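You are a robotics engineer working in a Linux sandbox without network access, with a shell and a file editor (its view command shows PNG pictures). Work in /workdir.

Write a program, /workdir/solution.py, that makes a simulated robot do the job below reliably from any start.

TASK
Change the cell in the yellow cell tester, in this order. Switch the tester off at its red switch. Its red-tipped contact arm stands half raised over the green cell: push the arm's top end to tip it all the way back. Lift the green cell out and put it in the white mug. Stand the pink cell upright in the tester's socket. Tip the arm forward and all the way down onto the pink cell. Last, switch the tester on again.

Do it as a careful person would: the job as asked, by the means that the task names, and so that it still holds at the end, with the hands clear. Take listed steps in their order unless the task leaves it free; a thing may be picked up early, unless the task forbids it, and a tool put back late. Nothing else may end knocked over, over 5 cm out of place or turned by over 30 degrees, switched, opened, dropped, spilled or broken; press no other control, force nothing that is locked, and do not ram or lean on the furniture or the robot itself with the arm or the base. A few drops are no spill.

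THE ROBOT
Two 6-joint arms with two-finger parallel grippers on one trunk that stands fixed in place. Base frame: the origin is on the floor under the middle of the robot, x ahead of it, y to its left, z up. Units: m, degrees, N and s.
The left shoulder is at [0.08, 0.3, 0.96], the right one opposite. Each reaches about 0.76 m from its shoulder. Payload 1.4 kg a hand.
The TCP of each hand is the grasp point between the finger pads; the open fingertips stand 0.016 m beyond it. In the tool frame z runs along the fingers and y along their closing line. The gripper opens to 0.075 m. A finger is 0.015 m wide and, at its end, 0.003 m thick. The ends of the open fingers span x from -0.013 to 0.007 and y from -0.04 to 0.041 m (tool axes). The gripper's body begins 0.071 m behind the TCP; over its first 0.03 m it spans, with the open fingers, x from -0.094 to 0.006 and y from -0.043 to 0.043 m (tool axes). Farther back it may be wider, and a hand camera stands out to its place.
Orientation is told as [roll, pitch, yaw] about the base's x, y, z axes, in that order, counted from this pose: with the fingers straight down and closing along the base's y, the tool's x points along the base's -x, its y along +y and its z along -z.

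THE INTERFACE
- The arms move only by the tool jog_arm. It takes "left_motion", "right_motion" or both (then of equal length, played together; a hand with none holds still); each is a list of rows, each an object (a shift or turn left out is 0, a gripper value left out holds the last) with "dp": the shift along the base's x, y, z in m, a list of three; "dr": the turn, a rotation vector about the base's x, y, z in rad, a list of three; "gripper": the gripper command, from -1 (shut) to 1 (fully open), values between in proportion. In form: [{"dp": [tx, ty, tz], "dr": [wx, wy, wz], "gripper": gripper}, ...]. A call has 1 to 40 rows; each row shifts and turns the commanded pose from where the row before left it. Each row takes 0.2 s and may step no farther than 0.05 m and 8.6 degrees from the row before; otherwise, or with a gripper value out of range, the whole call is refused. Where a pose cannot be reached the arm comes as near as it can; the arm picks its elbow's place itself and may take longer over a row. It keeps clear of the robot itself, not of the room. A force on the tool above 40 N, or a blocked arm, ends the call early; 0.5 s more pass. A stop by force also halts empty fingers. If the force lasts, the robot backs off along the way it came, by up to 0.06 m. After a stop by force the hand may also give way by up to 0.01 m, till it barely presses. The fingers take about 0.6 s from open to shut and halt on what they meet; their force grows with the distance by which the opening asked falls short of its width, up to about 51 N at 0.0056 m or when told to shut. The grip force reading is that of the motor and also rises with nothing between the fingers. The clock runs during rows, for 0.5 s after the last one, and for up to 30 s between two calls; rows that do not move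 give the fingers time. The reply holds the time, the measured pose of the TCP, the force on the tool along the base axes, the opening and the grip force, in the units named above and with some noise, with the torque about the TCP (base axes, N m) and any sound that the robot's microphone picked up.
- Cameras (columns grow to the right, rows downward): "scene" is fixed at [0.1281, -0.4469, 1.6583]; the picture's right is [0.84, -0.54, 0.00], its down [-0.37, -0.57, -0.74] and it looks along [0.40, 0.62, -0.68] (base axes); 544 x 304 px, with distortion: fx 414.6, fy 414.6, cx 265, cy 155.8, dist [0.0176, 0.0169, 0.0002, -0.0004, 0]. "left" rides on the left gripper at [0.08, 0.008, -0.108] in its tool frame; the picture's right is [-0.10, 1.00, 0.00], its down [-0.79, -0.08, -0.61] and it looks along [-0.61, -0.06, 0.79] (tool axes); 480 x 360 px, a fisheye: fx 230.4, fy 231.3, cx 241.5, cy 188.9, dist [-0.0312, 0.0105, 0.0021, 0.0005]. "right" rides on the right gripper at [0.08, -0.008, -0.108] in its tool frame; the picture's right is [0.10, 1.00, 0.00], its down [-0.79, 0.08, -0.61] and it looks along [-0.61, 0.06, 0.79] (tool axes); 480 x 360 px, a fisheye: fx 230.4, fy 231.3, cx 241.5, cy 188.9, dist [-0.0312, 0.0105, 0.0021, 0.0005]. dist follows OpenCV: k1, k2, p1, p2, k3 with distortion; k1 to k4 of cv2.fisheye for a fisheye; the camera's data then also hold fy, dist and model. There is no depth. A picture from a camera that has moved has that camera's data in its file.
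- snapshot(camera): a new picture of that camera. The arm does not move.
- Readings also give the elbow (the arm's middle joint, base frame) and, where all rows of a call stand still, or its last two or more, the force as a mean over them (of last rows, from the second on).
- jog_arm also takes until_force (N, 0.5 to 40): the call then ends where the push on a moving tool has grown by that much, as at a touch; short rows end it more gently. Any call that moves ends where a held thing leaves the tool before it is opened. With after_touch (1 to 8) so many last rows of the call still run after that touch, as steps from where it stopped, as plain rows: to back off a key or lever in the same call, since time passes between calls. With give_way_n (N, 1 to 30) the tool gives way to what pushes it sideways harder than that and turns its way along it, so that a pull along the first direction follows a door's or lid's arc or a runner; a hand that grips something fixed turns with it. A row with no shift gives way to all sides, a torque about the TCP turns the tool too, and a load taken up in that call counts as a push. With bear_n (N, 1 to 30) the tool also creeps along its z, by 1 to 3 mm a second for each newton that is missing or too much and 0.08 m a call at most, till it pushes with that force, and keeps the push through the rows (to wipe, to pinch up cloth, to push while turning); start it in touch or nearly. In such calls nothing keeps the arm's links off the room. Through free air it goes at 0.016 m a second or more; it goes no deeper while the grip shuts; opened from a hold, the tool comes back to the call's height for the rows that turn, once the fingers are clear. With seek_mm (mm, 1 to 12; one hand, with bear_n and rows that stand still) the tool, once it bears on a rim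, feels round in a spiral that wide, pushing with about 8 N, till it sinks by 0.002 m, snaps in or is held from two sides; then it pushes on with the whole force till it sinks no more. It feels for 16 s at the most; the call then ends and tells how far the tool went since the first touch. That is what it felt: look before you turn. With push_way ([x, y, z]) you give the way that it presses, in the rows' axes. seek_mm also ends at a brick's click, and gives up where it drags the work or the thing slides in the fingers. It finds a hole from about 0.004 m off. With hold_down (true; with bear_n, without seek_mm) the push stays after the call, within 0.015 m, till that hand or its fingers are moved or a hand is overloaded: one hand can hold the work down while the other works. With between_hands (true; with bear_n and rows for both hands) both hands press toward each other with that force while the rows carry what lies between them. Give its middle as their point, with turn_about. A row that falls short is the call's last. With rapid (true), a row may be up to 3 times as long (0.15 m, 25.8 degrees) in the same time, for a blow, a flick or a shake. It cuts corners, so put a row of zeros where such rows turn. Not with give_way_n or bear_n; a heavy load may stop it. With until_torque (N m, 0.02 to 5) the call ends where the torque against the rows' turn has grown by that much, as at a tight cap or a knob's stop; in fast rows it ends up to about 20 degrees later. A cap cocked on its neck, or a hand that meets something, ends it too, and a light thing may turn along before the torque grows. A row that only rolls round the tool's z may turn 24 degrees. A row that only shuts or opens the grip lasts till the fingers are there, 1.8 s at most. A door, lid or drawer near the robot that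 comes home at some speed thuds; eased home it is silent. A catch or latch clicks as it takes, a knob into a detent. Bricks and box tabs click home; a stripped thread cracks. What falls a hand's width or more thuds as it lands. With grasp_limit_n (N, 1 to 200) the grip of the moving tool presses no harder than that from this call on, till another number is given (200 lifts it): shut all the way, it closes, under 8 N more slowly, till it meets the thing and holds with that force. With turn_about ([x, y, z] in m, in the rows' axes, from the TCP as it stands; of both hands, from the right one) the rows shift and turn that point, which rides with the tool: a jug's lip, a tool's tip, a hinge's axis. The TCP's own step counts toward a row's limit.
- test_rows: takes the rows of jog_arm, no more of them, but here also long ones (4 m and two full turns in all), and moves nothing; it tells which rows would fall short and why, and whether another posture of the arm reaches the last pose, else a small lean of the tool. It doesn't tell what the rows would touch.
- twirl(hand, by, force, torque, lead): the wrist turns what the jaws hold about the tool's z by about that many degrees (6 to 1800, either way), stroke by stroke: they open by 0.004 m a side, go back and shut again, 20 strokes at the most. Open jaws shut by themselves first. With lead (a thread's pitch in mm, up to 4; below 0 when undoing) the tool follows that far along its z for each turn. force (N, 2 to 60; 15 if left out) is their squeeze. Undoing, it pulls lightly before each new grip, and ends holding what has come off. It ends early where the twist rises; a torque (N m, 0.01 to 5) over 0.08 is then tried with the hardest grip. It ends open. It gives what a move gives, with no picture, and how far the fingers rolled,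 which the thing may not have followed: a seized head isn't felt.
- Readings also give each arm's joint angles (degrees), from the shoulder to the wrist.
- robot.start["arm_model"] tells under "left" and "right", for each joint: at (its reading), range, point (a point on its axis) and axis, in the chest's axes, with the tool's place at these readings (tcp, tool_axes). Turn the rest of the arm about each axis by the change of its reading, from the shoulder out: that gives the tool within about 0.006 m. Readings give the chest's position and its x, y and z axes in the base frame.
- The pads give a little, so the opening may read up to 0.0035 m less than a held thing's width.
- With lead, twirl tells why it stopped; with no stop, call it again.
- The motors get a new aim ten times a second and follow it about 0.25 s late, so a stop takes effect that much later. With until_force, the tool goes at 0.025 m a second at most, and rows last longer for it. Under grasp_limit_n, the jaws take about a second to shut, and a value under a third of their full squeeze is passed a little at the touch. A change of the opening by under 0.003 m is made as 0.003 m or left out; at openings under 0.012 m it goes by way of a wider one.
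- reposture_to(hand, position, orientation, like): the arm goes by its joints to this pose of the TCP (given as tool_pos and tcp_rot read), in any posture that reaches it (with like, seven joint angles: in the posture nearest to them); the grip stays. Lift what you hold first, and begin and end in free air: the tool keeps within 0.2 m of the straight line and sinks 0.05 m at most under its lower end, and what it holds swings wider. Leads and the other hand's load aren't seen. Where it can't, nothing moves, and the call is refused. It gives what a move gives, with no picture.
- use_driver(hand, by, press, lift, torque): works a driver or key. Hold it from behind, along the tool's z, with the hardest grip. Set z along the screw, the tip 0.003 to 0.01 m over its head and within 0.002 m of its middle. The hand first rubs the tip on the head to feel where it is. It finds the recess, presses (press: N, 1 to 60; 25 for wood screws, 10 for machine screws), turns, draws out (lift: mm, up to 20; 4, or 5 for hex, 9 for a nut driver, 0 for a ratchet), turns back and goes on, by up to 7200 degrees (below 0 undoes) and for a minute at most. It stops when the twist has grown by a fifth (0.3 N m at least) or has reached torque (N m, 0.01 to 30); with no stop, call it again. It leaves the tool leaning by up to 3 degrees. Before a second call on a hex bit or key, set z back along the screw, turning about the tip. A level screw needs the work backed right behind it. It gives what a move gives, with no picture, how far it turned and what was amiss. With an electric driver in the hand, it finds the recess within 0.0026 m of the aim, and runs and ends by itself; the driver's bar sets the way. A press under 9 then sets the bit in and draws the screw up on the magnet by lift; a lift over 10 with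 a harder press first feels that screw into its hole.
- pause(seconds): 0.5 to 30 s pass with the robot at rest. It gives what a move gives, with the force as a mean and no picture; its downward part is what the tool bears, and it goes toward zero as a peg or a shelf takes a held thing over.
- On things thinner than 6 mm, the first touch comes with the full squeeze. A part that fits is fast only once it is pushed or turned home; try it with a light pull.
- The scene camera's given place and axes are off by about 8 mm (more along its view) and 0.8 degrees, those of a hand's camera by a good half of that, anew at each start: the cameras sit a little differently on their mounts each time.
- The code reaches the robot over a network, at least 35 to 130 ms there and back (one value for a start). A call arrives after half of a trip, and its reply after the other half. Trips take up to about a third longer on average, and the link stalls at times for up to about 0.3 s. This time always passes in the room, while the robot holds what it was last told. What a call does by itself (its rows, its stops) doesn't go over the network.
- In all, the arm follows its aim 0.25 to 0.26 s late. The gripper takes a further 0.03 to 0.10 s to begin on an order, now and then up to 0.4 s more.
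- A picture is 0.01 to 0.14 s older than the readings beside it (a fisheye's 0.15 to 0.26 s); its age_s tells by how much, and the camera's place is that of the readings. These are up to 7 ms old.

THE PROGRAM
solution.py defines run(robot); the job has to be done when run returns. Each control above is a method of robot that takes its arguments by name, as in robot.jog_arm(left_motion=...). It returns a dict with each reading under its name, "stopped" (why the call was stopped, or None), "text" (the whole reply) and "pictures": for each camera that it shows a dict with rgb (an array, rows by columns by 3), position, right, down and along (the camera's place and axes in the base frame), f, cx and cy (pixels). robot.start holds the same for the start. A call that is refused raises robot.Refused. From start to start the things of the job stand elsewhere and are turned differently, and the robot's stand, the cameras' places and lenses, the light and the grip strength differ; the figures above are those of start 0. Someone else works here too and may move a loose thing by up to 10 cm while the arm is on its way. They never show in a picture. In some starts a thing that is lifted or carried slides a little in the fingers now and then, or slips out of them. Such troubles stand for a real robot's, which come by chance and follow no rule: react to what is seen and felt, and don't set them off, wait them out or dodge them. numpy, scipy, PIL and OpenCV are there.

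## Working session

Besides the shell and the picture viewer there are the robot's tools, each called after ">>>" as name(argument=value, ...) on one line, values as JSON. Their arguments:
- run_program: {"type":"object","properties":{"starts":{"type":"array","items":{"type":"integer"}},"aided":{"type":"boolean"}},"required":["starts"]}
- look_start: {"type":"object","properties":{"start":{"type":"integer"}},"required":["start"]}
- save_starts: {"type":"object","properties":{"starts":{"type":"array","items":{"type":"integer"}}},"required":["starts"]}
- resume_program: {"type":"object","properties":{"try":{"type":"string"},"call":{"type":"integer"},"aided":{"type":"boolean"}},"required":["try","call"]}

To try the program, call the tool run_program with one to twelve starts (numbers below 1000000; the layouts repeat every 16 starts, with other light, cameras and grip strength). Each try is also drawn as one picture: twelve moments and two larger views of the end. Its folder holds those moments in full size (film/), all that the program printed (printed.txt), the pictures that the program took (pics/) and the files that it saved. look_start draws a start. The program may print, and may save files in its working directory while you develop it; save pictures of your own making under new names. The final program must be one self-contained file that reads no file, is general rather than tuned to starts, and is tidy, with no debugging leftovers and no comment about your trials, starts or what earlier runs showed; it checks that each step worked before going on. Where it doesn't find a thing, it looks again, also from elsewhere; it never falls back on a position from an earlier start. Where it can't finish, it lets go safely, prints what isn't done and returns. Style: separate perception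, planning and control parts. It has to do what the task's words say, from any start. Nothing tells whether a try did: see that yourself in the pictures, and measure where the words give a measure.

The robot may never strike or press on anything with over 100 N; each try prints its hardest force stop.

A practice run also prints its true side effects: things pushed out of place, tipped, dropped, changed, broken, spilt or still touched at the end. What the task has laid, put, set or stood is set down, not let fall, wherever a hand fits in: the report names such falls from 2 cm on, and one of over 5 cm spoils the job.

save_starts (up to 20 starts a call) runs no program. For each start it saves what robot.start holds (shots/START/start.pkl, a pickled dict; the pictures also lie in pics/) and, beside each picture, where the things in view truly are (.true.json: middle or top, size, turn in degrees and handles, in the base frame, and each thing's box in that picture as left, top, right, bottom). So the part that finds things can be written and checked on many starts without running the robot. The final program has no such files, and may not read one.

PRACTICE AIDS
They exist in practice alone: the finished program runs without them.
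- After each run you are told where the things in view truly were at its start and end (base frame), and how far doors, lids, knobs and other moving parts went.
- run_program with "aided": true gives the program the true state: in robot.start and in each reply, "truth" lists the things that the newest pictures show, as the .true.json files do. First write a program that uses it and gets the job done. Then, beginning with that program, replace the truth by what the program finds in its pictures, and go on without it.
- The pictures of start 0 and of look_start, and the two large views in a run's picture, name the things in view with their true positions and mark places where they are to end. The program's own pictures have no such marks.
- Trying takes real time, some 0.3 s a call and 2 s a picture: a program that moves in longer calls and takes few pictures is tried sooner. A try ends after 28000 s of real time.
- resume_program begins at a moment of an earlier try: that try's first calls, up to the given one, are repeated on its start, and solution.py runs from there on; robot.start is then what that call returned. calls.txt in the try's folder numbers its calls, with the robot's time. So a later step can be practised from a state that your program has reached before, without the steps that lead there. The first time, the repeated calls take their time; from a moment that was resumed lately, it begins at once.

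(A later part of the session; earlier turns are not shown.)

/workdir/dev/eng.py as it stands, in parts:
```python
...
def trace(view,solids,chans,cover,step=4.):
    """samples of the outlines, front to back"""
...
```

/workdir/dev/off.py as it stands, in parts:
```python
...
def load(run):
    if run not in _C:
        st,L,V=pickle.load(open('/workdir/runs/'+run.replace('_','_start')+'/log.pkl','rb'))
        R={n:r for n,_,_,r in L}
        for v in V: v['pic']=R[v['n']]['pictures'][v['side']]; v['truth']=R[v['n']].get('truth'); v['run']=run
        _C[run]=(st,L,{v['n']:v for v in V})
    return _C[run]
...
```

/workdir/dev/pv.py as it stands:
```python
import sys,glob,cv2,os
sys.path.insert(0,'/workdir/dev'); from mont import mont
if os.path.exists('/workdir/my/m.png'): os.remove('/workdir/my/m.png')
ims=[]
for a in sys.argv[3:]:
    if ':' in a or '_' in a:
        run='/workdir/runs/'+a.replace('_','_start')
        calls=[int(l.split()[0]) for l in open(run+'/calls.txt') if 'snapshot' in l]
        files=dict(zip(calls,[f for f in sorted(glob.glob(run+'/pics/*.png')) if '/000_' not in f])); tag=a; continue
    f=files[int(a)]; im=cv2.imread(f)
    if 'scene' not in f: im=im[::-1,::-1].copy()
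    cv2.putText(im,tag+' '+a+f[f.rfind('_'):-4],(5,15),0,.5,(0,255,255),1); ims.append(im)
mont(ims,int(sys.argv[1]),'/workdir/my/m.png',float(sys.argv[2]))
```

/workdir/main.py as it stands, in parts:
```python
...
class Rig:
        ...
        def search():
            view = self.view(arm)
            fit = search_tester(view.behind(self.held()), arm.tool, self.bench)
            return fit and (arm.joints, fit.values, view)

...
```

>>> resume_program(try="017_start40032", call=67, aided=true)

```text
start 40032: the program ran to its end; ended at 151 s after 16 calls; force stops 0; side effects: cell is still touched; picture: runs/022_start40032/film.png
truly, at the start (base frame, m): cell tester power switch middle [0.556, 0.011, 0.914], turned to 44.0 degrees (shut 0.0, open 44.0); cell tester contact arm middle [0.644, -0.03, 1.004], turned to 44.9 degrees (shut 0.0, open 100.0); lithium cell middle [0.63, -0.03, 0.943], turned 0.0 degrees; blank mug middle [0.615, -0.178, 0.907], turned 0.0 degrees; lithium cell middle [0.504, 0.202, 0.893], turned -34.0 degrees; cell tester socket top [0.63, -0.03, 0.91], turned -90.0 degrees; memory stick middle [0.556, -0.249, 0.864], turned -80.0 degrees; memory stick middle [0.537, -0.185, 0.864], turned -74.0 degrees; lithium cell middle [0.55, 0.16, 0.893], turned 0.0 degrees; brass nozzle middle [0.54, -0.5, 0.869], turned 0.0 degrees; unprogrammed circuit board middle [0.56, 0.48, 0.866], turned -83.0 degrees; file dock start button middle [0.674, -0.284, 0.9], slid to -0.0 (shut 0.0, open 0.004); cell charger power switch middle [0.687, 0.244, 0.905], turned to -0.0 degrees (shut 0.0, open 44.0); pasted circuit board middle [0.56, 0.58, 0.866], turned -90.0 degrees; ball bearing middle [0.54, -0.6, 0.865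], turned 0.0 degrees; cell tester middle [0.607, -0.03, 0.918], turned -90.0 degrees
truly, at the end (base frame, m): cell tester power switch middle [0.547, 0.011, 0.905], turned to -0.0 degrees (shut 0.0, open 44.0); cell tester contact arm middle [0.671, -0.03, 1.013], turned to 100.0 degrees (shut 0.0, open 100.0); blank mug middle [0.615, -0.178, 0.907], turned -1.0 degrees; lithium cell middle [0.501, 0.204, 0.95], turned -34.0 degrees; cell tester socket top [0.63, -0.03, 0.91], turned -90.0 degrees; lithium cell middle [0.55, 0.16, 0.893], turned 0.0 degrees; cell charger power switch middle [0.687, 0.244, 0.905], turned to -0.0 degrees (shut 0.0, open 44.0); memory stick middle [0.556, -0.249, 0.864], turned -80.0 degrees; memory stick middle [0.537, -0.185, 0.864], turned -74.0 degrees; cell tester middle [0.607, -0.03, 0.918], turned -90.0 degrees; cell charger middle [0.757, 0.2, 0.918], turned -90.0 degrees; programming jig start button middle [0.679, 0.41, 0.9], slid to -0.0 (shut 0.0, open 0.004); file dock start button middle [0.674, -0.284, 0.9], slid to -0.0 (shut 0.0, open 0.004); unprogrammed circuit board middle [0.56, 0.48, 0.866], turned -83.0 degrees; electronics bench second drawer middle [0.642, 0.02, 0.746], slid to 0.0 (shut 0.0, open 0.34); cell charger left contact arm middle [0.828, 0.245, 1.014], turned to 100.0 degrees (shut 0.0, open 100.0)
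truly, parts that move: cell tester power switch turns from 0 (shut) to 44 (open) degrees: 44 at the start, -0 to 44 on the way, -0 at the end; cell tester contact arm turns from 0 (shut) to 100 (open) degrees: 44.9 at the start, 44.9 to 100 on the way, 100 at the end; file dock start button slides from 0 (shut) to 4 (open) mm: -0 at the start, -0 to -0 on the way, -0 at the end; cell charger power switch turns from 0 (shut) to 44 (open) degrees: -0 at the start, -0 to -0 on the way, -0 at the end; programming jig start button slides from 0 (shut) to 4 (open) mm: -0 at the start, -0 to -0 on the way, -0 at the end; electronics bench second drawer slides from 0 (shut) to 340 (open) mm: 0 at the start, 0 to 0 on the way, 0 at the end; cell charger left contact arm turns from 0 (shut) to 100 (open) degrees: 100 at the start, 100 to 100 on the way, 100 at the end
144.4 [0.4999, 0.2036, 0.917] 0.0175 22.9 None [([0.499, 0.204, 0.894], 2)]
145.3 [0.5012, 0.2036, 0.926] 0.0175 23.7 None [([0.5, 0.204, 0.903], 1)]
146.2 [0.5004, 0.2043, 0.9333] 0.0175 23.2 None [([0.499, 0.204, 0.911], 1)]
147.1 [0.5009, 0.204, 0.9414] 0.0175 23.0 None [([0.5, 0.204, 0.919], 1)]
148.0 [0.5015, 0.2043, 0.9487] 0.0175 23.3 None [([0.5, 0.204, 0.926], 1)]
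148.9 [0.5012, 0.2042, 0.9567] 0.0175 23.2 None [([0.5, 0.204, 0.934], 1)]
149.8 [0.5018, 0.2045, 0.9642] 0.0175 23.8 None [([0.5, 0.204, 0.942], 1)]
150.7 [0.5022, 0.2033, 0.9725] 0.0175 23.1 None [([0.501, 0.204, 0.95], 1)]
```

```bash
cd /workdir && cat src/a_model.py
```

```text
"""Change the cell in the yellow cell tester.

The hand cameras find the tester, the cells and the mug by fitting their outlines. Every picture
of the tester also tells where the hand truly is, which corrects the arm's own readings. All
planning is done in the work frame: its origin lies on the bench under the tester's socket, x
points to the tester's back, z up. Lengths are in metres.
"""
import copy
import itertools
from collections import namedtuple
from contextlib import suppress
from dataclasses import dataclass, field

import cv2
import numpy as np
from scipy.spatial import ConvexHull
from scipy.spatial.transform import Rotation

# ------------------------------------------------------------------------------------ geometry

MM = 0.001
X, Y, Z = np.eye(3)
FINGERS_DOWN = np.diag([-1.0, 1.0, -1.0])


def unit(v):
    return v / (np.linalg.norm(v, axis=-1, keepdims=True) + 1e-12)


def turn(vector):
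    """The rotation matrix of a rotation vector."""
    return cv2.Rodrigues(np.asarray(vector, float))[0]


def turn_vector(matrix):
    return Rotation.from_matrix(matrix).as_rotvec()


def turn_onto(a, b):
    """The shortest rotation that takes direction a to direction b."""
    axis = np.cross(a, b)
    return turn(unit(axis) * np.arctan2(np.linalg.norm(axis), a @ b))


def squared_up(matrix):
    u, _, vt = np.linalg.svd(matrix)
    return u @ vt


def frame(position=(0, 0, 0), rotation=np.eye(3)):
    pose = np.eye(4)
    pose[:3, :3], pose[:3, 3] = rotation, position
    return pose


def inverse(pose):
    return frame(-pose[:3, :3].T @ pose[:3, 3], pose[:3, :3].T)


def carry(pose, points):
    return np.asarray(points) @ pose[:3, :3].T + pose[:3, 3]


def shifted(pose, shift):
    return frame(pose[:3, 3] + shift, pose[:3, :3])


def withdrawn(tool, length):
    """The tool pose, drawn back along its fingers."""
    return shifted(tool, -length * tool[:3, 2])


def nudged(pose, twist):
    """The pose, shifted and turned a little in its own axes."""
    return pose @ frame(twist[:3], turn(twist[3:]))


def pose_gap(goal, pose):
    return np.r_[goal[:3, 3] - pose[:3, 3], turn_vector(goal[:3, :3] @ pose[:3, :3].T)]


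def aim(heading, pitch, roll=0):
    """Tool axes with the fingers raised by pitch from straight down, toward a heading (degrees)."""
    return (turn(Z * np.radians(heading)) @ turn(-Y * np.radians(pitch)) @ FINGERS_DOWN
            @ turn(Z * np.radians(roll)))


def heading_of(pose):
    """Where the z axis of a pose points, in degrees about the vertical."""
    return np.degrees(np.arctan2(pose[1, 2], pose[0, 2]))


def headed(rotation, heading):
    """Tool axes, swung about the vertical to a heading."""
    return turn(Z * np.radians(heading - heading_of(rotation))) @ rotation


def box(xs, ys, zs):
    return np.array(list(itertools.product(xs, ys, zs)), float)


def drum(radius, heights, sides=24):
    angles = np.linspace(0, 2 * np.pi, sides, endpoint=False)
    return np.array([(radius * np.cos(a), radius * np.sin(a), z) for z in heights for a in angles])


# ------------------------------------------------------------------------- shapes of the things

PANEL = frame(MM * np.array([-91.25, 0, 16.7]), turn(-Y * np.pi / 4))
WEDGE = MM * np.array([(x, y, z) for y in (-69.9, 69.9)
                       for x, z in ((-91.25, 3.5), (-91.25, 16.7), (-45.05, 62.9), (-45.05, 3.5))])
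CASE = MM * np.vstack([box((-44, 44.3 - bevel - a), (bevel + b - 69.4, 69.4 - bevel - b), [z])
                       for bevel, z in ((0, 11.9), (0, 47.1), (4, 51.1))
                       for a, b in ((5.65, 0), (0, 5.65))])
LABEL = carry(PANEL, MM * box((7.9, 57.6), (27.1, 54.8), [0.4]))
DISPLAY = carry(PANEL, MM * box((19.8, 45.85), (-56.95, 11.05), (0, 0.65)))
SWITCH_NUT = carry(PANEL, MM * box((25, 39), (34, 48), (0, 6)))
CASE_TOP, SOCKET_FLOOR, SOCKET_TOP = 0.0511, 0.050, 0.074
COLLAR = drum(16.85 * MM, (CASE_TOP, SOCKET_TOP))
POST = MM * box((31.75, 40.25), (-7.6, 7.6), (51.1, 116))

CELL_RADIUS, CELL_LENGTH = 0.0092, 0.065
CELL = drum(CELL_RADIUS, (0, CELL_LENGTH))
CELL_WRAP = drum(CELL_RADIUS, (0.0012, 0.0645))
MUG_RADIUS, MUG_WALL, MUG_FLOOR, MUG_HEIGHT = 0.040, 0.005, 0.005, 0.096
MUG = drum(MUG_RADIUS, (0.005, MUG_HEIGHT), 36)
SOLIDS = {"mug": MUG, "green": CELL, "pink": CELL, "blue": CELL}  # cells are named by their colour
SEATED = frame(SOCKET_FLOOR * Z)
END_FOR_END = frame(CELL_LENGTH * Z, turn(X * np.pi))


def is_seated(foot):
    return np.abs(foot[:3, 3] - SOCKET_FLOOR * Z).max() < 0.004 and foot[2, 2] > 0.98


def is_lying(foot):
    return foot[2, 2] < 0.5


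def lying(middle, heading):
    """The foot of a cell that lies with its top toward a heading."""
    return frame(middle, aim(heading, 90)) @ frame(-CELL_LENGTH / 2 * Z)


class Hinged(namedtuple("Hinged", "pivot shape low high")):
    """A part that turns about y. At angle 0 it points at the robot, at 90 degrees upward."""

    def pose(self, angle):
        return frame(self.pivot, turn(Y * np.radians(angle)))

    def at(self, angle):
        return carry(self.pose(angle), self.shape)

    def point(self, angle, radius):
        return carry(self.pose(angle), -radius * X)

    def rise(self, angle):
        """The way its end moves as the angle grows."""
        return self.pose(angle)[:3, 2]


LEVER_OFF, LEVER_ON = 23.0, 67.0
LEVER = Hinged(MM * np.array([-68, 41, 39]), MM * box((-27.5, -8.3), (-5.6, 5.6), (-3, 3)),
               LEVER_OFF, LEVER_ON)
CONTACT_DOWN, CONTACT_BACK = 0.0, 100.0
CONTACT = Hinged(MM * np.array([36, 0, 122]), MM * box((-66.2, 3.4), (-8.3, 8.3), (-1.5, 2.9)),
                 CONTACT_DOWN, CONTACT_BACK)
HINGES = {"lever": LEVER, "contact": CONTACT}

# The hand in the tool frame. A finger's y counts from its gripping face.
WIDE_OPEN = 0.075
FINGER_OUTLINE = MM * np.array([
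    (-56.2, 2.6, -45), (-29.5, 0.9, -12), (-5.8, 0, 15.1), (7, 0, 15.1), (7, 2.7, 15.1),
    (7, 4.5, 6), (7, 6.1, -4), (7, 8.8, -15), (7, 14.4, -28), (7, 19.4, -40), (7, 23.4, -50),
    (7, 23.5, -70)])
FINGER_SECTIONS = MM * np.array([  # z, far x, thickness
    (-68, -80, 23.5), (-50, -61, 23.4), (-28, -43, 14.4), (-12, -29.5, 8.2), (16, -6, 2.8)])
FINGER_NEAR = 0.007
FINGERTIP = np.array([0.0005, 0, 0.015])
PALM = MM * box((-94, 10), (-45, 45), (-101, -66))
MOTOR_AXIS, MOTOR_RADIUS, MOTOR_SPAN = -0.043 * X, 0.033, (-0.27, -0.1)
CAMERA_RADIUS = 0.022


def both_fingers(points, opening):
    finger = points + Y * opening / 2
    return finger, finger * [1, -1, 1]


def called(name):
    return name if name == "mug" else f"{name} cell"


@dataclass
class Bench:
    """The angles of the tester's moving parts, and the poses of the feet of the loose things."""
    lever: float = LEVER_ON
    contact: float = (CONTACT_DOWN + CONTACT_BACK) / 2
    things: dict = field(default_factory=dict)


class Setback(Exception):
    """Something did not go as planned; the step may be tried again."""
```

```bash
cd /workdir && cat src/c_planning.py
```

```text
# ------------------------------------------------------------------------------------ planning

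ELBOW, STRETCHED = 2, np.radians(27)
LEVERAGE = np.array([0.55, 0.55, 0.4, 0.25, 0.25, 0.25])  # metres of travel for a radian of a joint
ROOMY = 0.018  # the clearance that a hand likes to keep
STANDOFF, RETREAT = 0.07, 0.045  # how far back along its fingers a hand comes in, and goes out
HOVER = 0.045  # the same for a hand that comes from above
GRASP_OPENING = 0.046


class Linkage:
    """An arm's joints. Its true tool pose in the work frame is base @ reading @ wrist."""

    def __init__(self, start, side):
        model = start["arm_model"][side]
        chest = frame(start["chest position"], np.transpose(start["chest axes"]))
        self.used = np.linalg.norm(model["axis"], axis=1) > 0.5
        self.rest = np.radians(model["at"])[self.used]
        self.low, self.high = np.radians(model["range"])[self.used].T
        self.points = carry(chest, model["point"])[self.used]
        self.axes = unit(np.array(model["axis"])[self.used] @ chest[:3, :3].T)
        self.rest_tool = chest @ frame(model["tcp"], squared_up(np.transpose(model["tool_axes"])))
        self.base, self.wrist = np.eye(4), np.eye(4)

    def forward(self, joints, point=np.zeros(3)):
        """The tool's pose, and how a point of the tool shifts and turns with each joint."""
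        pose, points, axes = self.base, [], []
        for on_axis, axis, angle in zip(self.points, self.axes, joints - self.rest):
            points.append(carry(pose, on_axis))
            axes.append(pose[:3, :3] @ axis)
            rotation = turn(axis * angle)
            pose = pose @ frame(on_axis - rotation @ on_axis, rotation)
        tool = pose @ self.rest_tool @ self.wrist
        return tool, np.c_[np.cross(axes, carry(tool, point) - points), axes].T

    def tool(self, joints):
        return self.forward(joints)[0]

    def reading(self, joints):
        return inverse(self.base) @ self.tool(joints) @ inverse(self.wrist)

    def solve(self, goal, joints):
        """The joints that give a tool pose, starting from the given ones; None if out of reach."""
        weight = np.repeat([1, 0.2], 3)
        for _ in range(30):
            tool, jacobian = self.forward(joints)
            gap, jacobian = pose_gap(goal, tool) * weight, jacobian * weight[:, None]
            if np.linalg.norm(gap) < 2e-5:
                return joints
            step = np.linalg.solve(jacobian.T @ jacobian + 2e-5 * np.eye(6), jacobian.T @ gap)
            joints = np.clip(joints + step / max(1, np.abs(step).max() / 0.35), self.low, self.high)
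        return None

    def slack(self, goal):
        """How many degrees the joints stay from their ends at a pose; below 0 if out of reach."""
        joints = self.solve(goal, self.rest)
        if joints is None:
            return -1.0
        margins = np.r_[joints - self.low, self.high - joints, joints[ELBOW] - STRETCHED]
        return np.degrees(margins.min())

    def calibrate(self, joints, tool):
        """Take note that these joints truly give this tool pose."""
        believed = self.tool(joints)
        self.base = shifted(self.base, tool[:3, 3] - believed[:3, 3])
        self.wrist = frame(rotation=squared_up((self.wrist @ inverse(believed) @ tool)[:3, :3]))

    def heading_to(self, point):
        x, y, _ = point - carry(self.base, self.points[0])
        return np.degrees(np.arctan2(y, x))


def spaced(low, high, pitch):
    return np.linspace(low, high, int((high - low) / pitch) + 2)


def finger_cloud(opening):
    z, far, thick = FINGER_SECTIONS.T
    finger = np.vstack([
        box(spaced(np.interp(level, z, far), FINGER_NEAR, 0.004 + 0.12 * (z[-1] - level)),
            (0, np.interp(level, z, thick)), [level])
        for level in z[-1] - np.linspace(0, 1, 19) ** 1.4 * np.ptp(z)])
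    return np.vstack(both_fingers(finger, opening))


def hand_cloud(opening, mount, load=None):
    """Points all over a hand and the cell that it holds, in the tool frame."""
    (x0, y0, z0), (x1, y1, z1) = PALM.min(0), PALM.max(0)
    camera = mount[:3, 3] - 0.009 * mount[:3, 2]
    solids = [finger_cloud(opening), box(spaced(x0, x1, 0.015), spaced(y0, y1, 0.015), (z0, z1)),
              drum(MOTOR_RADIUS, np.linspace(*MOTOR_SPAN, 6), 12) + MOTOR_AXIS,
              camera + CAMERA_RADIUS * unit(box(*[(-1, 0, 1)] * 3)),
              np.linspace(camera, [x1, 0, camera[2] - 0.012], 8)]
    if load is not None:
        solids.append(carry(load, drum(CELL_RADIUS, np.linspace(0, CELL_LENGTH, 8), 10)))
    return np.vstack(solids)


def faces(solid, swell=0.0):
    return np.unique(ConvexHull(solid).equations.round(5), axis=0) - [0, 0, 0, swell]


def distance(points, planes):
    """How far points are at least from a convex solid; below 0 inside it."""
    return (points @ planes[:, :3].T + planes[:, 3]).max(-1)


class Obstacles:
    """The bench and what stands on it, but for the things that the hand is meant to touch."""

    def __init__(self, bench, hands, but=()):
        solids = {"wedge": WEDGE, "case": CASE, "nut": SWITCH_NUT, "collar": COLLAR, "post": POST,
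                  "lever": LEVER.at(bench.lever), "contact": CONTACT.at(bench.contact),
                  **{name: carry(foot, SOLIDS[name]) for name, foot in bench.things.items()}}
        self.solids = [faces(solid) for name, solid in solids.items() if name not in but]
        self.solids += [faces(hand, 0.025) for hand in hands]
        if "bench" not in but:
            self.solids.append(np.array([[*Z, 0]]))

    def room(self, tool, cloud):
        points = carry(tool, cloud)
        return min(distance(points, planes).min() for planes in self.solids)


def plan_route(linkage, start, goal, cloud, obstacles):
    """Joint positions that lead round the obstacles from the joints start to the joints goal."""
    ends = [linkage.tool(joints) for joints in (start, goal)]
    end_room = [obstacles.room(tool, cloud) for tool in ends]

    def tightness(path):
        worst = 0.0
        for a, b in zip([start, *path], path):
            for joints in np.linspace(a, b, int(np.linalg.norm((b - a) * LEVERAGE) / 0.015) + 2):
                tool = linkage.tool(joints)
                wanted = min(ROOMY, *(room + 0.25 * np.linalg.norm(tool[:3, 3] - end[:3, 3]) - MM
                                      for room, end in zip(end_room, ends)))
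                worst = max(worst, wanted - obstacles.room(tool, cloud))
        return worst

    def detours():
        yield [goal]
        for size, way in itertools.product((0.04, 0.08, 0.13), (Z, 0.7 * (Z - X), 0.2 * Z - X)):
            leave, arrive = (linkage.solve(shifted(tool, size * way), joints)
                             for tool, joints in zip(ends, (start, goal)))
            for vias in ([leave], [arrive], [leave, arrive]):
                if all(via is not None for via in vias):
                    yield vias + [goal]

    best, least = None, ROOMY / 2
    for path in detours():
        tight = tightness(path)
        if tight < least:
            best, least = path, tight
        if tight <= 0:
            break
    if best is None:
        raise Setback("there is no free way for the hand")
    return best


def rate(linkage, poses, cloud, obstacles, roomy=ROOMY):
    """How well a hand can take up poses: at best 2, and 0 if it cannot."""
    room = min(obstacles.room(tool, cloud) for tool in poses)
    slack = min(linkage.slack(tool) for tool in poses) if room > 0.002 else -1
    return min(room / roomy, 1) + min(slack / 12, 1) if slack > 1 else 0


def best_of(options, rating):
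    """Of (cost, option) pairs, the option whose rating exceeds its cost by most."""
    best, merit = None, -np.inf
    for cost, option in sorted(options, key=lambda pair: pair[0]):
        if 2 - cost <= merit:
            break
        value = rating(option)
        if value and value - cost > merit:
            best, merit = option, value - cost
    if best is None:
        raise Setback("no hand can get there")
    return best


def stances(heading, pitch, swing=30, cost=0.0, roll=0):
    """Tool axes round a preferred heading and pitch, each with a cost."""
    return [(cost + abs(h) / 80 + abs(p - pitch) / 50, aim(heading + h, p, roll))
            for h in range(-swing, swing + 1, 10) for p in range(20, 91, 5)]


def lookout(target, rotation, mount, reach, aside=0.0):
    """The tool pose whose camera has a target in the clear, short of the fingertips or aside."""
    sight = unit(np.array([-0.27, aside, 1]))
    return frame(target - rotation @ (mount[:3, 3] + reach * sight), rotation)


def touching(part, angle, radius, rotation, way):
    """The pose in which shut fingertips that come along way just meet a hinged part."""
    tool = frame(part.point(angle, radius) - rotation @ FINGERTIP, rotation)
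    backs = np.arange(0.04, 0, -0.0005)
    points = carry(tool, finger_cloud(0)) - backs[:, None, None] * way
    meets = distance(points, faces(part.at(angle))).min(1) < 0
    return shifted(tool, -backs[meets.argmax() if meets.any() else -1] * way)


def stroke(part, start, upward, radius, rotation, straight=False):
    """The poses in which shut fingertips run up to a hinged part and push it to one of its ends."""
    end, sense = (part.high, 1) if upward else (part.low, -1)
    angles = np.linspace(start, end, int(abs(end - start) / 15) + 2)
    ways = [sense * part.rise(angles.mean() if straight else a) for a in angles]
    poses = [touching(part, a, radius, rotation, way) for a, way in zip(angles, ways)]
    return [shifted(poses[0], -0.009 * ways[0]), *poses], ways[-1]


def over_standing(foot, depth, rotation):
    """The tool pose that spans a standing cell at a depth below its top."""
    return frame(carry(foot, (CELL_LENGTH - depth) * Z), rotation)


def over_lying(foot, depth, pitch):
    """The same for a lying cell, with the fingers raised by pitch toward its top."""
    rotation = aim(heading_of(foot), pitch)
    tips = (finger_cloud(0) @ rotation.T)[:, 2].min()
    return shifted(over_standing(foot, depth, rotation), (0.003 - CELL_RADIUS - tips) * Z)


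def resting(load, rotation, spot, upright=True):
    """The tool pose, about as rotation, in which a held cell stands or lies on a spot."""
    axis = rotation @ load[:3, 2]
    rotation = turn_onto(axis, Z if upright else unit(axis * [1, 1, 0])) @ rotation
    cell = carry(load, CELL) @ rotation.T
    return frame(spot - np.r_[cell.mean(0)[:2], cell[:, 2].min()], rotation)


def lowest_in_mug(mug, rotation, cloud, margin=0.0025):
    """The lowest pose, straight down from above, for a hand that brings a cell into the mug."""
    points, ahead = cloud @ rotation.T, unit(rotation[:3, 2] * [1, 1, 0])
    offsets = np.arange(-0.01, 0.025, 0.001)[:, None] * ahead
    radius = np.linalg.norm((points + offsets[:, None])[..., :2], axis=2)
    over_rim = np.abs(radius - MUG_RADIUS + MUG_WALL / 2) < MUG_WALL / 2 + margin
    bottom = np.where(over_rim, MUG_HEIGHT + margin / 2, MUG_FLOOR)
    heights = (bottom - points[:, 2]).max(1)
    middle = int(np.median(np.flatnonzero(heights < heights.min() + 0.0005)))
    return frame(mug[:3, 3] * [1, 1, 0] + offsets[middle] + heights[middle] * Z, rotation)
```

```bash
cd /workdir && python3 - <<'E'
import glob,re
import numpy as np
tot=0
for f in sorted(glob.glob('runs/0*/trace.txt')):
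    out=[];n=0
    for l in open(f):
        m=re.search(r'^\[(\d+)\] cell (\w+) .*moved \[([^\]]*)\]',l)
        if m:
            n+=1
            v=np.array(m.group(3).split(),float)
            if abs(v[2])>2.0: out.append((m.group(1),m.group(2),v.tolist()))
    tot+= n>0
    if out: print(f.split('/')[1],out)
print(tot)
import pickle
for f in sorted(glob.glob('runs/0*/log.pkl')):
    try: st,L,V=pickle.load(open(f,'rb'))
    except Exception as e: continue
    for side in('left','right'):
        prev=None
        for n,name,k,r in L:
            if name!='jog_arm' : continue
            o,g=r[side+'_opening'],r[side+'_grip_force']
            if 0.016<o<0.0205 and g<12: print(f.split('/')[1],n,side,o,g)
E
```

```text
007_start2 [('49', 'green', [1.3, 0.3, -2.7])]
008_start10 [('44', 'green', [2.6, 1.5, -4.7])]
009_start12 [('69', 'pink', [3.4, -2.1, -2.6])]
014_start7 [('111', 'pink', [0.1, 2.1, 3.0])]
015_start10 [('48', 'green', [-0.6, -0.3, -3.9])]
015_start4 [('112', 'pink', [-0.2, -0.3, 3.2])]
015_start5 [('75', 'green', [-0.2, 2.8, -3.2])]
015_start6 [('80', 'green', [0.3, 2.2, 2.2])]
016_start12 [('97', 'pink', [-3.6, 0.3, -2.3])]
017_start30022 [('69', 'pink', [-0.6, -1.3, -2.1])]
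017_start31023 [('50', 'green', [-0.4, -0.1, -8.7]), ('52', 'green', [1.3, 0.6, 8.2]), ('74', 'pink', [1.2, 0.0, 3.0])]
017_start34026 [('41', 'green', [-1.5, -0.8, 2.3])]
017_start37029 [('51', 'green', [-2.4, 0.2, -5.7])]
017_start40032 [('69', 'pink', [-1.5, -0.1, -13.0])]
017_start41033 [('51', 'green', [-0.9, 0.2, 3.1])]
64
007_start1 93 right 0.0161 4.7
007_start1 94 right 0.0161 5.0
007_start1 95 right 0.0161 5.1
009_start17 94 right 0.0162 3.6
009_start17 95 right 0.0162 3.9
010_start6005 103 right 0.0161 4.7
010_start6005 104 right 0.0161 4.1
010_start6005 105 right 0.0161 4.3
010_start6005 106 right 0.0161 4.9
011_start20012 87 right 0.0162 9.2
011_start24016 89 right 0.0161 4.8
011_start24016 90 right 0.0161 5.3
011_start24016 91 right 0.0161 4.7
011_start25017 94 left 0.0163 4.8
011_start25017 95 left 0.0161 5.5
011_start25017 96 left 0.0161 4.5
011_start28020 86 right 0.0161 4.5
011_start28020 87 right 0.0161 4.9
011_start28020 88 right 0.0161 4.9
011_start28020 89 right 0.0161 4.6
011_start29021 87 right 0.0161 4.8
011_start29021 88 right 0.0161 5.1
011_start29021 89 right 0.0161 4.6
011_start4003 88 right 0.0161 4.1
011_start4003 89 right 0.0161 5.0
011_start4003 90 right 0.0161 4.5
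011_start4003 91 right 0.0161 4.2
017_start39031 110 left 0.0161 5.5
017_start39031 111 left 0.0161 5.6
```

```bash
cd /workdir && cat src/b_perception.py
```

```text
# ---------------------------------------------------------------------------------- perception

GAMMA = 1.8  # outlines are located in roughly linear light, where blur does not shift them
ANY_EDGE = np.zeros(3)
EDGE_TINT = {  # RGB weights under which a thing is brighter than what surrounds it
    "yellow": np.array([0.5, 0.5, -1]), "black": -np.ones(3) / 3, "white": np.ones(3) / 3,
    "red": X - Y, "pink": X - Y, "green": Y - X}
HUES = {  # hue, its tolerance, least saturation
    "yellow": (44, 14, 0.58), "red": (4, 14, 0.55), "pink": (337, 18, 0.3),
    "green": (150, 24, 0.45), "blue": (228, 16, 0.62), "cyan": (180, 25, 0.15),
    "greenish": (150, 30, 0.2), "mat": (208, 16, 0.2)}
WORKSPACE = np.array([(-0.25, -0.4), (0.15, 0.5)])  # where things are looked for

Part = namedtuple("Part", "points tint convex", defaults=(None, True))
Part.__doc__ = "A solid in a picture. Without a tint it only hides what lies behind it."
Fit = namedtuple("Fit", "values agreeing share")
Fit.__doc__ = "What a fit has found, and the number and share of outline points that agree."
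NO_FIT = Fit(None, 0, 0)


def worth(fit):
    return fit.agreeing * fit.share ** 2


class View:
    """A picture of a hand's fisheye camera, and the place that it is believed to be taken from."""

    def __init__(self, picture):
        rgb = picture["rgb"].astype(np.float32)
        self.light = 255 * (rgb / 255) ** GAMMA
        self.focal = np.array([picture["f"], picture["fy"]])
        self.centre = np.array([picture["cx"], picture["cy"]])
        self.lens = np.r_[picture["dist"][::-1], 1]
        self.pose = frame(picture["position"],
                          squared_up(np.c_[picture["right"], picture["down"], picture["along"]]))
        height, width = rgb.shape[:2]
        rows, columns = np.mgrid[:height, :width]
        self.hidden = np.ones((height, width), np.uint8)
        off_axis = np.hypot(columns - self.centre[0], rows - self.centre[1]) / self.focal[0]
        self.hidden[3:-3, 3:-3] = off_axis[3:-3, 3:-3] > 1.0
        gripper_grey = rgb[-50:-10, width // 2 - 50:width // 2 + 50].mean((0, 1)) + 2
        balanced = rgb * (gripper_grey.mean() / gripper_grey) / 255
        self.hsv = cv2.cvtColor(cv2.GaussianBlur(balanced, (0, 0), 0.7), cv2.COLOR_RGB2HSV)

    def local(self, points):
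        return (points - self.pose[:3, 3]) @ self.pose[:3, :3]

    def project(self, points):
        p = self.local(points)
        radius = np.hypot(p[..., 0], p[..., 1]) + 1e-12
        angle = np.arctan2(radius, p[..., 2])
        scale = angle * np.polyval(self.lens, angle ** 2) / radius
        return p[..., :2] * scale[..., None] * self.focal + self.centre

    def ray(self, pixels):
        flat = (np.asarray(pixels, float) - self.centre) / self.focal
        angle = bent = np.linalg.norm(flat, axis=-1, keepdims=True)
        for _ in range(5):
            angle = bent / np.polyval(self.lens, angle ** 2)
        return np.concatenate([unit(flat) * np.sin(angle), np.cos(angle)], -1) @ self.pose[:3, :3].T

    def likeness(self, colour):
        """How much each pixel looks like a colour, from 0 to 1."""
        hue, saturation, value = np.moveaxis(self.hsv, -1, 0)
        if colour == "mug":
            return np.clip((0.32 - saturation) / 0.08, 0, 1) * np.clip((value - 0.25) / 0.08, 0, 1)
        middle, tolerance, least = HUES[colour]
        off = np.abs((hue - middle + 180) % 360 - 180)
        return (np.clip((tolerance - off) / 6 + 0.5, 0, 1) * np.clip((value - 0.08) / 0.06, 0, 1)
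                * np.clip((saturation - least) / 0.12 + 0.5, 0, 1))

    def only(self, colour):
        """The same view, white where it shows a colour and black elsewhere."""
        view = copy.copy(self)
        view.light = cv2.GaussianBlur(np.dstack([60 * self.likeness(colour)] * 3), (0, 0), 0.8)
        return view

    def outline(self, part):
        """The corners of a part's outline (as indices), and the pixels along each of its sides."""
        p = self.local(part.points)
        axis = unit(p.mean(0))
        across = unit(np.cross(axis, [0.01, 1, 0.02]))
        flat = np.c_[p @ across, p @ np.cross(axis, across)] / np.maximum(p @ axis, 1e-3)[:, None]
        flat = flat.astype(np.float32)
        if part.convex:
            corners = cv2.convexHull(flat, returnPoints=False).ravel()
        else:
            corners = np.arange(len(p))[::1 if cv2.contourArea(flat, True) > 0 else -1]
        start, end = part.points[corners], part.points[np.roll(corners, -1)]
        along = np.linspace(0, 1, 9)[:, None]
        return corners, self.project(start[:, None] + along * (end - start)[:, None])

    def cover(self, part, mask, margin=2):
        """Paint a part into a mask."""
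        if (self.local(part.points)[:, 2] > 0).any():
            polygon = np.round(self.outline(part)[1].reshape(-1, 2)).astype(np.int32)
            cv2.fillPoly(mask, [polygon], 1)
            if margin:
                cv2.polylines(mask, [polygon], True, 1, 2 * margin)
        return mask

    def behind(self, parts):
        """The same view, in which these parts hide what they cover."""
        view = copy.copy(self)
        view.hidden = self.hidden.copy()
        for part in parts:
            view.cover(part, view.hidden)
        return view


def look_up(image, pixels):
    index = np.clip(np.round(pixels).astype(int), 0, np.array(image.shape[1::-1]) - 1)
    return image[index[..., 1], index[..., 0]]


class Edges:
    """Points on the visible outlines of parts (listed front to back), each matched with an edge."""

    def __init__(self, view, parts, reach, spacing=3.5):
        self.view = view
        hidden, samples, first = view.hidden.copy(), [np.zeros((0, 6))], 0
        for part in parts:
            if part.tint is not None:
                samples.append(self._sample(part, hidden, spacing) + [first, first, 0, 0, 0, 0])
            view.cover(part, hidden)
            first += len(part.points)
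        samples = np.vstack(samples)
        self.start, self.end = samples[:, :2].T.astype(int)
        self.along, tints = samples[:, 2:3], samples[:, 3:]
        pixels = self._pixels(parts)
        tangent = unit(self._pixels(parts, 0.01) - pixels)
        self.normal = np.c_[tangent[:, 1], -tangent[:, 0]]
        offset, self.weight = self._search(pixels, tangent, tints, reach)
        self.found = pixels + offset[:, None] * self.normal
        points = np.vstack([part.points for part in parts])[self.start]
        depth = np.linalg.norm(view.local(points), axis=1)
        self.leeway = np.maximum(1, 0.5 * MM * view.focal[0] / depth)  # pixels

    def _sample(self, part, hidden, spacing):
        corners, sides = self.view.outline(part)
        steps = np.diff(sides, axis=1)
        length = np.r_[0, np.cumsum(np.linalg.norm(steps, axis=2))]
        place = np.interp(np.arange(spacing / 2, length[-1], spacing), length,
                          np.arange(len(length)) / steps.shape[1])
        side = np.minimum(place.astype(int), len(corners) - 1)
        start, end, along = corners[side], np.roll(corners, -1)[side], (place - side)[:, None]
        pixels = self.view.project(part.points[start] * (1 - along) + part.points[end] * along)
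        keep = look_up(hidden, pixels) == 0
        sharp = (unit(steps[:, 0]) * np.roll(unit(steps[:, -1]), 1, 0)).sum(1) < 0.8
        if part.convex and sharp.any():
            keep &= np.linalg.norm(pixels[:, None] - sides[sharp, 0], axis=2).min(1) > 2
        return np.c_[start, end, along, np.tile(part.tint, (len(side), 1))][keep]

    def _pixels(self, parts, ahead=0.0):
        points, along = np.vstack([part.points for part in parts]), self.along + ahead
        return self.view.project(points[self.start] * (1 - along) + points[self.end] * along)

    def _search(self, pixels, tangent, tints, reach):
        if not len(pixels):
            return np.zeros(0), np.zeros(0)
        offsets = np.arange(-reach - 1.5, reach + 1.6, 0.5)
        line = pixels[:, None] + offsets[:, None] * self.normal[:, None]
        profile = np.mean([cv2.remap(self.view.light, (line + s * tangent[:, None]).astype("f4"),
                                     None, cv2.INTER_LINEAR) for s in (-1.3, 0, 1.3)], axis=0)
        drop = (profile[:, :-4] + profile[:, 1:-3] - profile[:, 3:-1] - profile[:, 4:]) / 3
        drop = np.where(tints.any(1)[:, None], np.einsum("nsc,nc->ns", drop, tints),
                        np.linalg.norm(drop, axis=2) / np.sqrt(3))
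        before, here, after, offsets = drop[:, :-2], drop[:, 1:-1], drop[:, 2:], offsets[3:-3]
        merit = (here >= before) * (here > after) * here * np.exp(-0.8 * (offsets / reach) ** 2)
        best = np.arange(len(pixels)), merit.argmax(1)
        bend = np.minimum(before[best] - 2 * here[best] + after[best], -1e-6)
        grain = 0.25 * np.sqrt(profile.mean((1, 2)) + 4)
        weight = np.clip(here[best] / grain - 1, 0, 2) / 2 * (merit[best] > 0)
        offset = offsets[best[1]] + 0.25 * (before[best] - after[best]) / bend
        return np.where(weight > 0, offset, 0), weight

    def misfit(self, parts):
        return ((self._pixels(parts) - self.found) * self.normal).sum(1)


def fit_outlines(views, shape, spread, reaches=(6, 4, 3, 2, 2), start=None):
    """The values (about 0, within spread) for which shape(values) best matches the views' edges."""
    stiffness = np.asarray(spread, float) ** -2
    values = np.zeros(len(spread)) if start is None else np.array(start, float)
    for reach in reaches:
        edges = [Edges(view, shape(values), reach) for view in views]
        weight = np.concatenate([e.weight for e in edges])
        misfit, *probed = [np.concatenate([e.misfit(parts) for e in edges]) for parts in
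                           map(shape, np.vstack([values, values + 1e-5 * np.eye(len(values))]))]
        slope = (np.array(probed) - misfit) / 1e-5
        step = np.zeros(len(values))
        for scale in (reach / 2, reach / 3, reach / 4, reach / 4):
            pull = slope * weight / (1 + ((misfit + step @ slope) / scale) ** 2) ** 2
            step = -np.linalg.solve(pull @ slope.T + np.diag(stiffness),
                                    pull @ misfit + stiffness * values)
        values = values + step
    leeway = np.concatenate([e.leeway for e in edges])
    agreeing = int(((weight > 0) & (np.abs(misfit + step @ slope) < leeway)).sum())
    return Fit(values, agreeing, agreeing / max(len(weight), 1))


def moved(parts, pose):
    return [part._replace(points=carry(pose, part.points)) for part in parts]


def hand_parts(tool, opening):
    """The solids of a hand, for hiding what lies behind them."""
    fingers = [Part(f, None, False) for f in both_fingers(FINGER_OUTLINE, opening)]
    return moved(fingers + [Part(PALM)], tool)


def tester_parts(bench, contact):
    yellow, black = EDGE_TINT["yellow"], EDGE_TINT["black"]
    seated = [Part(drum(CELL_RADIUS, (SOCKET_TOP, SOCKET_FLOOR + CELL_LENGTH)), EDGE_TINT[colour])
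              for colour, foot in bench.things.items() if is_seated(foot)]
    return [Part(LEVER.at(bench.lever)), Part(LABEL, -yellow), Part(DISPLAY, -yellow),
            Part(WEDGE, yellow), Part(CONTACT.at(contact), EDGE_TINT["red"]), *seated,
            Part(COLLAR, black), Part(POST, black), Part(CASE, yellow)]


def fit_mount(views, told):
    """The camera's true place on its hand, from the outlines of the open fingers."""
    fingers = [Part(f, ANY_EDGE, False) for f in both_fingers(FINGER_OUTLINE, WIDE_OPEN)]
    for view in views:
        view.pose = told
        view.cover(Part(PALM), view.hidden, margin=24)

    def shape(twist):
        return moved(fingers, told @ inverse(nudged(told, twist)))

    spread, best = np.array([0.004, 0.004, 0.008]), Fit(np.zeros(6), 0, 0)
    starts = box(*[np.arange(-3, 4) * 0.005] * 2, np.arange(-3, 4) * 0.009)
    for start in sorted(starts, key=lambda s: np.linalg.norm(s / spread)):
        fit = fit_outlines(views, shape, np.r_[spread, [0.004] * 3], (8, 6, 4, 3, 2, 2),
                           np.r_[start, 0, 0, 0])
        best = max(best, fit, key=worth)
        if best.share > 0.84:
            break
    return nudged(told, best.values), best.share > 0.72


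def fit_hand(view, tool, bench, spread=(0.004, 0.02), reaches=(7, 5, 3, 2, 2)):
    """The true pose of a hand that is believed to be at tool, from its view of the tester."""
    def shape(values):
        return moved(tester_parts(bench, bench.contact + values[6]),
                     tool @ inverse(nudged(tool, values[:6])))

    fit = fit_outlines([view], shape, np.r_[np.repeat(spread, 3), 2.0], reaches)
    return fit._replace(values=nudged(tool, fit.values[:6]))


def track_tester(view, tool, bench):
    """As fit_hand, but with ever wider tries till one fits well. None if none does."""
    best, believed = fit_hand(view, tool, bench), view.pose
    for x, y in itertools.product((0, 0.009, -0.009, 0.018, -0.018), (0, 0.009, -0.009)):
        if best.share > 0.8:
            break
        guess = tool @ frame((x, y, 0))
        view.pose = guess @ inverse(tool) @ believed
        fit = fit_hand(view, guess, bench, (0.008, 0.025), (14, 10, 7, 5, 3, 2, 2))
        best = max(best, fit, key=worth)
    view.pose = believed
    return best if best.share > 0.65 and worth(best) > 30 else None


def search_tester(view, tool, bench):
    """As fit_hand, but wherever the tester stands in the view. None if it is not there."""
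    yellow = ((view.likeness("yellow") > 0.5) & (view.hidden == 0)).astype(np.uint8)
    yellow = cv2.morphologyEx(yellow, cv2.MORPH_CLOSE, np.ones((5, 5), np.uint8))
    contours = cv2.findContours(yellow, cv2.RETR_EXTERNAL, cv2.CHAIN_APPROX_SIMPLE)[0]
    believed, mount, best = view.pose, inverse(tool) @ view.pose, NO_FIT
    middle = np.vstack([WEDGE, CASE]).mean(0)
    for contour in sorted(contours, key=cv2.contourArea, reverse=True)[:3]:
        blob = cv2.fillConvexPoly(np.zeros_like(yellow), cv2.convexHull(contour), 1) > view.hidden
        if blob.sum() < 400:
            break
        for heading in (0, -8, 8, -18, 18, -30, 30):
            view.pose = frame(rotation=turn(Z * np.radians(heading))) @ believed
            sight = view.ray(np.argwhere(blob).mean(0)[::-1])
            view.pose[:3, 3] = middle - 0.3 * sight
            for _ in range(4):
                model = view.cover(Part(np.vstack([WEDGE, CASE])), np.zeros_like(yellow), 0)
                seen = np.argwhere(model > view.hidden)
                if len(seen):
                    line = middle - view.pose[:3, 3]
                    swing = turn_onto(view.ray(seen.mean(0)[::-1]), sight)
                    view.pose[:3, 3] = middle - swing @ line * np.sqrt(len(seen) / blob.sum())
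            fit = fit_hand(view, view.pose @ inverse(mount), bench, (0.03, 0.08),
                           (10, 8, 6, 5, 4, 3, 2, 2))
            best = max(best, fit, key=worth)
            if best.share > 0.8:
                break
        if best.share > 0.8:
            break
    view.pose = believed
    return best if best.agreeing >= 60 and best.share >= 0.55 else None


def colour_share(view, likeness, points):
    """For each row of points, the mean likeness at the visible ones and how many those are."""
    pixels = view.project(points)
    visible = look_up(view.hidden, pixels) == 0
    return ((look_up(likeness, pixels) * visible).sum(-1) / np.maximum(visible.sum(-1), 1),
            visible.mean(-1))


def search_upright(view, colour, radius, height, spots, in_sight):
    """The spot where an upright cylinder stands out most by its colour, and by how much."""
    likeness = view.likeness(colour)
    side = unit(np.cross(spots - view.pose[:3, 3], Z))[:, None]
    ahead = np.cross(Z, side)
    gap = 0.004 + 0.1 * radius

    def score(pattern):
        x, y, z = np.hsplit(pattern, 3)
        return colour_share(view, likeness, spots[:, None] + x * side + y * ahead + z * Z)

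    levels = np.linspace(0.05, 0.9, 6) * height
    inside, visible = score(np.vstack([box(np.array([-0.6, 0, 0.6]) * radius, [0], levels),
                                       [(0, -radius, 0.08 * height)]]))
    outside, _ = score(np.vstack([box((-radius - gap, radius + gap), [0], levels),
                                  box((-radius / 2, 0, radius / 2), [radius], [height + gap]),
                                  box((-radius / 2, 0, radius / 2), [-radius], [-gap])]))
    merit = (inside - outside) * np.minimum(visible / in_sight, 1)
    return spots[merit.argmax()], merit.max()


def fit_solid(views, colour, placed, spread, hiding=(), start=None):
    """Fit the solid placed(values): first to the patch of its colour, then closely to any edge."""
    def shape(tint):
        return lambda values: [*hiding, Part(placed(values), tint)]

    rough = fit_outlines([view.only(colour) for view in views], shape(EDGE_TINT["white"]), spread,
                         (7, 5, 3), start)
    fine = fit_outlines(views, shape(ANY_EDGE), spread, (1.5, 1.5), rough.values)
    return fine._replace(share=min(fine.share, 0.5 + rough.share))


def find_upright(view, colour, near=None):
    """The fit of the pose in which the mug or a cell stands on the bench, or None."""
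    solid, pitch = (MUG, 0.008) if colour == "mug" else (CELL_WRAP, 0.004)

    def fit_at(spot):
        in_front = np.linalg.norm(view.pose[:2, 3]) < np.linalg.norm(view.pose[:2, 3] - spot[:2])
        fit = fit_solid([view], colour, lambda shift: solid + spot + shift, (0.008, 0.008, 0.002),
                        [Part(np.vstack([WEDGE, CASE]))] * int(in_front))
        return fit._replace(values=frame(spot + fit.values))

    if near is None:
        spots = box(*[np.arange(low, high, pitch) for low, high in WORKSPACE.T], [0])
    else:
        near = near[:3, 3] * [1, 1, 0]
        spots = near + box(*[np.arange(-0.024, 0.025, pitch / 2)] * 2, [0])
    spot, merit = search_upright(view, colour, solid[:, 0].max(), solid[:, 2].max(), spots,
                                 0.7 if near is None else 0.3)
    if merit < (0.5 if near is None else 0.25):
        return None
    fit = max(map(fit_at, [spot] if near is None else [spot, near]), key=worth)
    return fit if fit.share > 0.65 and fit.agreeing > 12 else None


def find_lying(view, colour, near=None):
    """The fit of the pose in which a fallen cell lies on the bench or on the tester, or None."""
    patches = ((view.likeness(colour) > 0.5) & (view.hidden == 0)).astype(np.uint8)
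    _, _, stats, centres = cv2.connectedComponentsWithStats(patches)
    camera, best = view.pose[:3, 3], NO_FIT
    supports = ((0, *WORKSPACE), (CASE_TOP, CASE.min(0)[:2], CASE.max(0)[:2]))
    headings = range(0, 180, 30) if near is None else [heading_of(near)]
    for centre, (level, low, high) in itertools.product(centres[1:][stats[1:, -1] > 50], supports):
        sight = view.ray(centre)
        middle = camera + sight * (level + CELL_RADIUS - camera[2]) / min(sight[2], -1e-3)
        if (middle[:2] < low).any() or (middle[:2] > high).any():
            continue
        for heading in headings:
            def foot(values):
                return lying(middle + values[:3], heading + np.degrees(values[3]))

            fit = fit_solid([view], colour, lambda v: carry(foot(v), CELL_WRAP),
                            (0.01, 0.01, 0.002 if near is None else 0.008, 0.3))
            best = max(best, fit._replace(values=foot(fit.values)), key=worth)
    return best if best.share > 0.7 and best.agreeing > 12 else None


def fit_held(views, colour, tool, load):
    """The pose in the tool frame of a cell's foot, which was at load but may have slid; or None."""
    def foot(values):
        return frame(values[:3], turn(np.r_[values[3:], 0])) @ load

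    best = NO_FIT
    for swing, slide in itertools.product((0, 1, -1, 2, -2), repeat=2):
        start = np.r_[-0.006 * slide * load[:3, 2], 0, 0.2 * swing]
        fit = fit_solid(views, colour, lambda v: carry(tool @ foot(v), CELL_WRAP),
                        (0.006, 0.0015, 0.006, 0.03, 0.15), start=start)
        best = max(best, fit, key=worth)
        if best.share > 0.88:
            break
    return foot(best.values) if best.share > 0.65 and best.agreeing > 20 else None


def polarised(view, colour, tool, load):
    """The true foot of a held cell that is seen end on: only its bottom has its colour."""
    ends = [load, load @ END_FOR_END]
    near, far = sorted(ends, key=lambda end: view.local((tool @ end)[:3, 3])[2])
    face = carry(tool @ near, drum(0.004, [0]))
    return near if colour_share(view, view.likeness(colour), face)[0] > 0.6 else far


def socket_holds(view, colour):
    """Whether a cell of that colour stands in the socket; None if the place is hidden."""
    points = box((-0.003, 0.003), (-0.003, 0.003), np.linspace(0.08, 0.105, 6))
    share, visible = colour_share(view, view.likeness(colour), points)
    return bool(share > 0.4) if visible > 0.3 else None


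def mug_holds(view, mug, colour):
    """Whether a view from above shows a cell of that colour inside the mug."""
    mouth = Part(carry(mug, drum(MUG_RADIUS - MUG_WALL, [MUG_HEIGHT])))
    inside = view.cover(mouth, np.zeros_like(view.hidden), 0) > view.hidden
    return view.likeness(colour)[inside].sum() > 40


def find_thing(views, name, may_lie):
    """The best fit of the pose of a loose thing's foot, wherever the views show it; or None."""
    if name in ("green", "pink") and any(socket_holds(view, name) for view in views):
        return Fit(SEATED, np.inf, 1)

    def merit(fit):
        axis = carry(fit.values, np.linspace(0.1, 0.9, 9)[:, None] * CELL_LENGTH * Z)
        return worth(fit) * sum(np.prod(colour_share(v, v.likeness(name), axis)) for v in views)

    fits = [find(view, name) for view in views for find in (find_upright, find_lying)[:1 + may_lie]]
    return max(filter(None, fits), key=merit, default=None)


def bare_spots(views):
    """The spots on the front strip of the bench round which the views show nothing but its mat."""
    spots = box((-0.125, -0.1), np.arange(-0.36, 0.37, 0.04), [0])
    patches = spots[:, None] + np.vstack([drum(radius, [0], 20) for radius in (0.008, 0.02, 0.032)])
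    bare = [np.prod(colour_share(view, view.likeness("mat"), patches), 0) for view in views]
    return spots[np.max(bare, 0) > 0.95]


def find_angle(views, part):
    """The angle at which a red hinged part stands, or None."""
    angles = np.arange(part.low - 2, part.high + 3, 2.0)
    strip = box(np.linspace(0.3, 0.95, 9) * part.shape[:, 0].min(), (-0.003, 0.003), [0])
    points = np.array([carry(part.pose(angle), strip) for angle in angles])
    shares, visible = np.swapaxes([colour_share(v, v.likeness("red"), points) for v in views], 0, 1)
    redness = (shares * visible).sum(0) / np.maximum(visible.sum(0), 0.6)

    def shape(values):
        return [Part(part.at(values[0]), EDGE_TINT["red"])]

    best = max((fit_outlines(views, shape, [360.0], (4, 3, 2, 2), [angle]) for angle in
                angles[redness > max(0.55, redness.max() - 0.25)]), key=worth, default=NO_FIT)
    return float(np.clip(best.values[0], part.low, part.high)) if best.agreeing > 8 else None


def display_is_lit(view):
    """Whether the tester's display shows figures; None if it is hidden."""
    points = carry(PANEL, MM * box(np.linspace(26, 40, 12), np.linspace(-50, 4, 40), [0.5]))
    bright = (view.likeness("cyan") * (view.hsv[..., 2] > 0.4)).astype(np.float32)
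    share, visible = colour_share(view, bright, points)
    return share > 0.08 if visible > 0.6 else None
```

```bash
cd /workdir && cat dev/off.py; python3 dev/pv.py 3 1.0 017_31023 48 50 52 017_37029 49 51 53
```

```text
import pickle,sys,glob,time
sys.path.insert(0,'/workdir/dev'); from mont import mont
exec(open('/workdir/main.py').read())
np.set_printoptions(precision=1,suppress=True,linewidth=170)
_C={}
def load(run):
    if run not in _C:
        st,L,V=pickle.load(open('/workdir/runs/'+run.replace('_','_start')+'/log.pkl','rb'))
        R={n:r for n,_,_,r in L}
        for v in V: v['pic']=R[v['n']]['pictures'][v['side']]; v['truth']=R[v['n']].get('truth'); v['run']=run
        _C[run]=(st,L,{v['n']:v for v in V})
    return _C[run]
def mk(run,n,tool=None):
    r=load(run)[2][n]; v=View(r['pic']); v.hidden=r['hidden'].copy(); tool=r['tool'] if tool is None else tool
    v.pose=tool@r['mount']; B=r['bench']; b=Bench(B['lever'],B['contact'],B.get('things',B.get('cells'))); return v,b,r
def draw(v,r,parts,reach=2,S=2,label=''):
    im=cv2.resize(r['pic']['rgb'][:,:,::-1],None,fx=S,fy=S,interpolation=cv2.INTER_CUBIC)
    e=Edges(v,parts,reach); px=e._pixels(parts); m=e.misfit(parts)
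    for p,w,d in zip(px,e.weight,m):
        cv2.circle(im,tuple(np.round((p+.5)*S-.5).astype(int)),2,(255,128,0) if w==0 else (0,255,0) if abs(d)<1 else (0,0,255),-1)
    im=im[::-1,::-1].copy(); cv2.putText(im,f"{r['run']} {r['n']} {label}",(5,25),0,.8,(0,255,255),2); return im
def show(ims,cols,scale): mont(ims,cols,'/workdir/my/m.png',scale)
```

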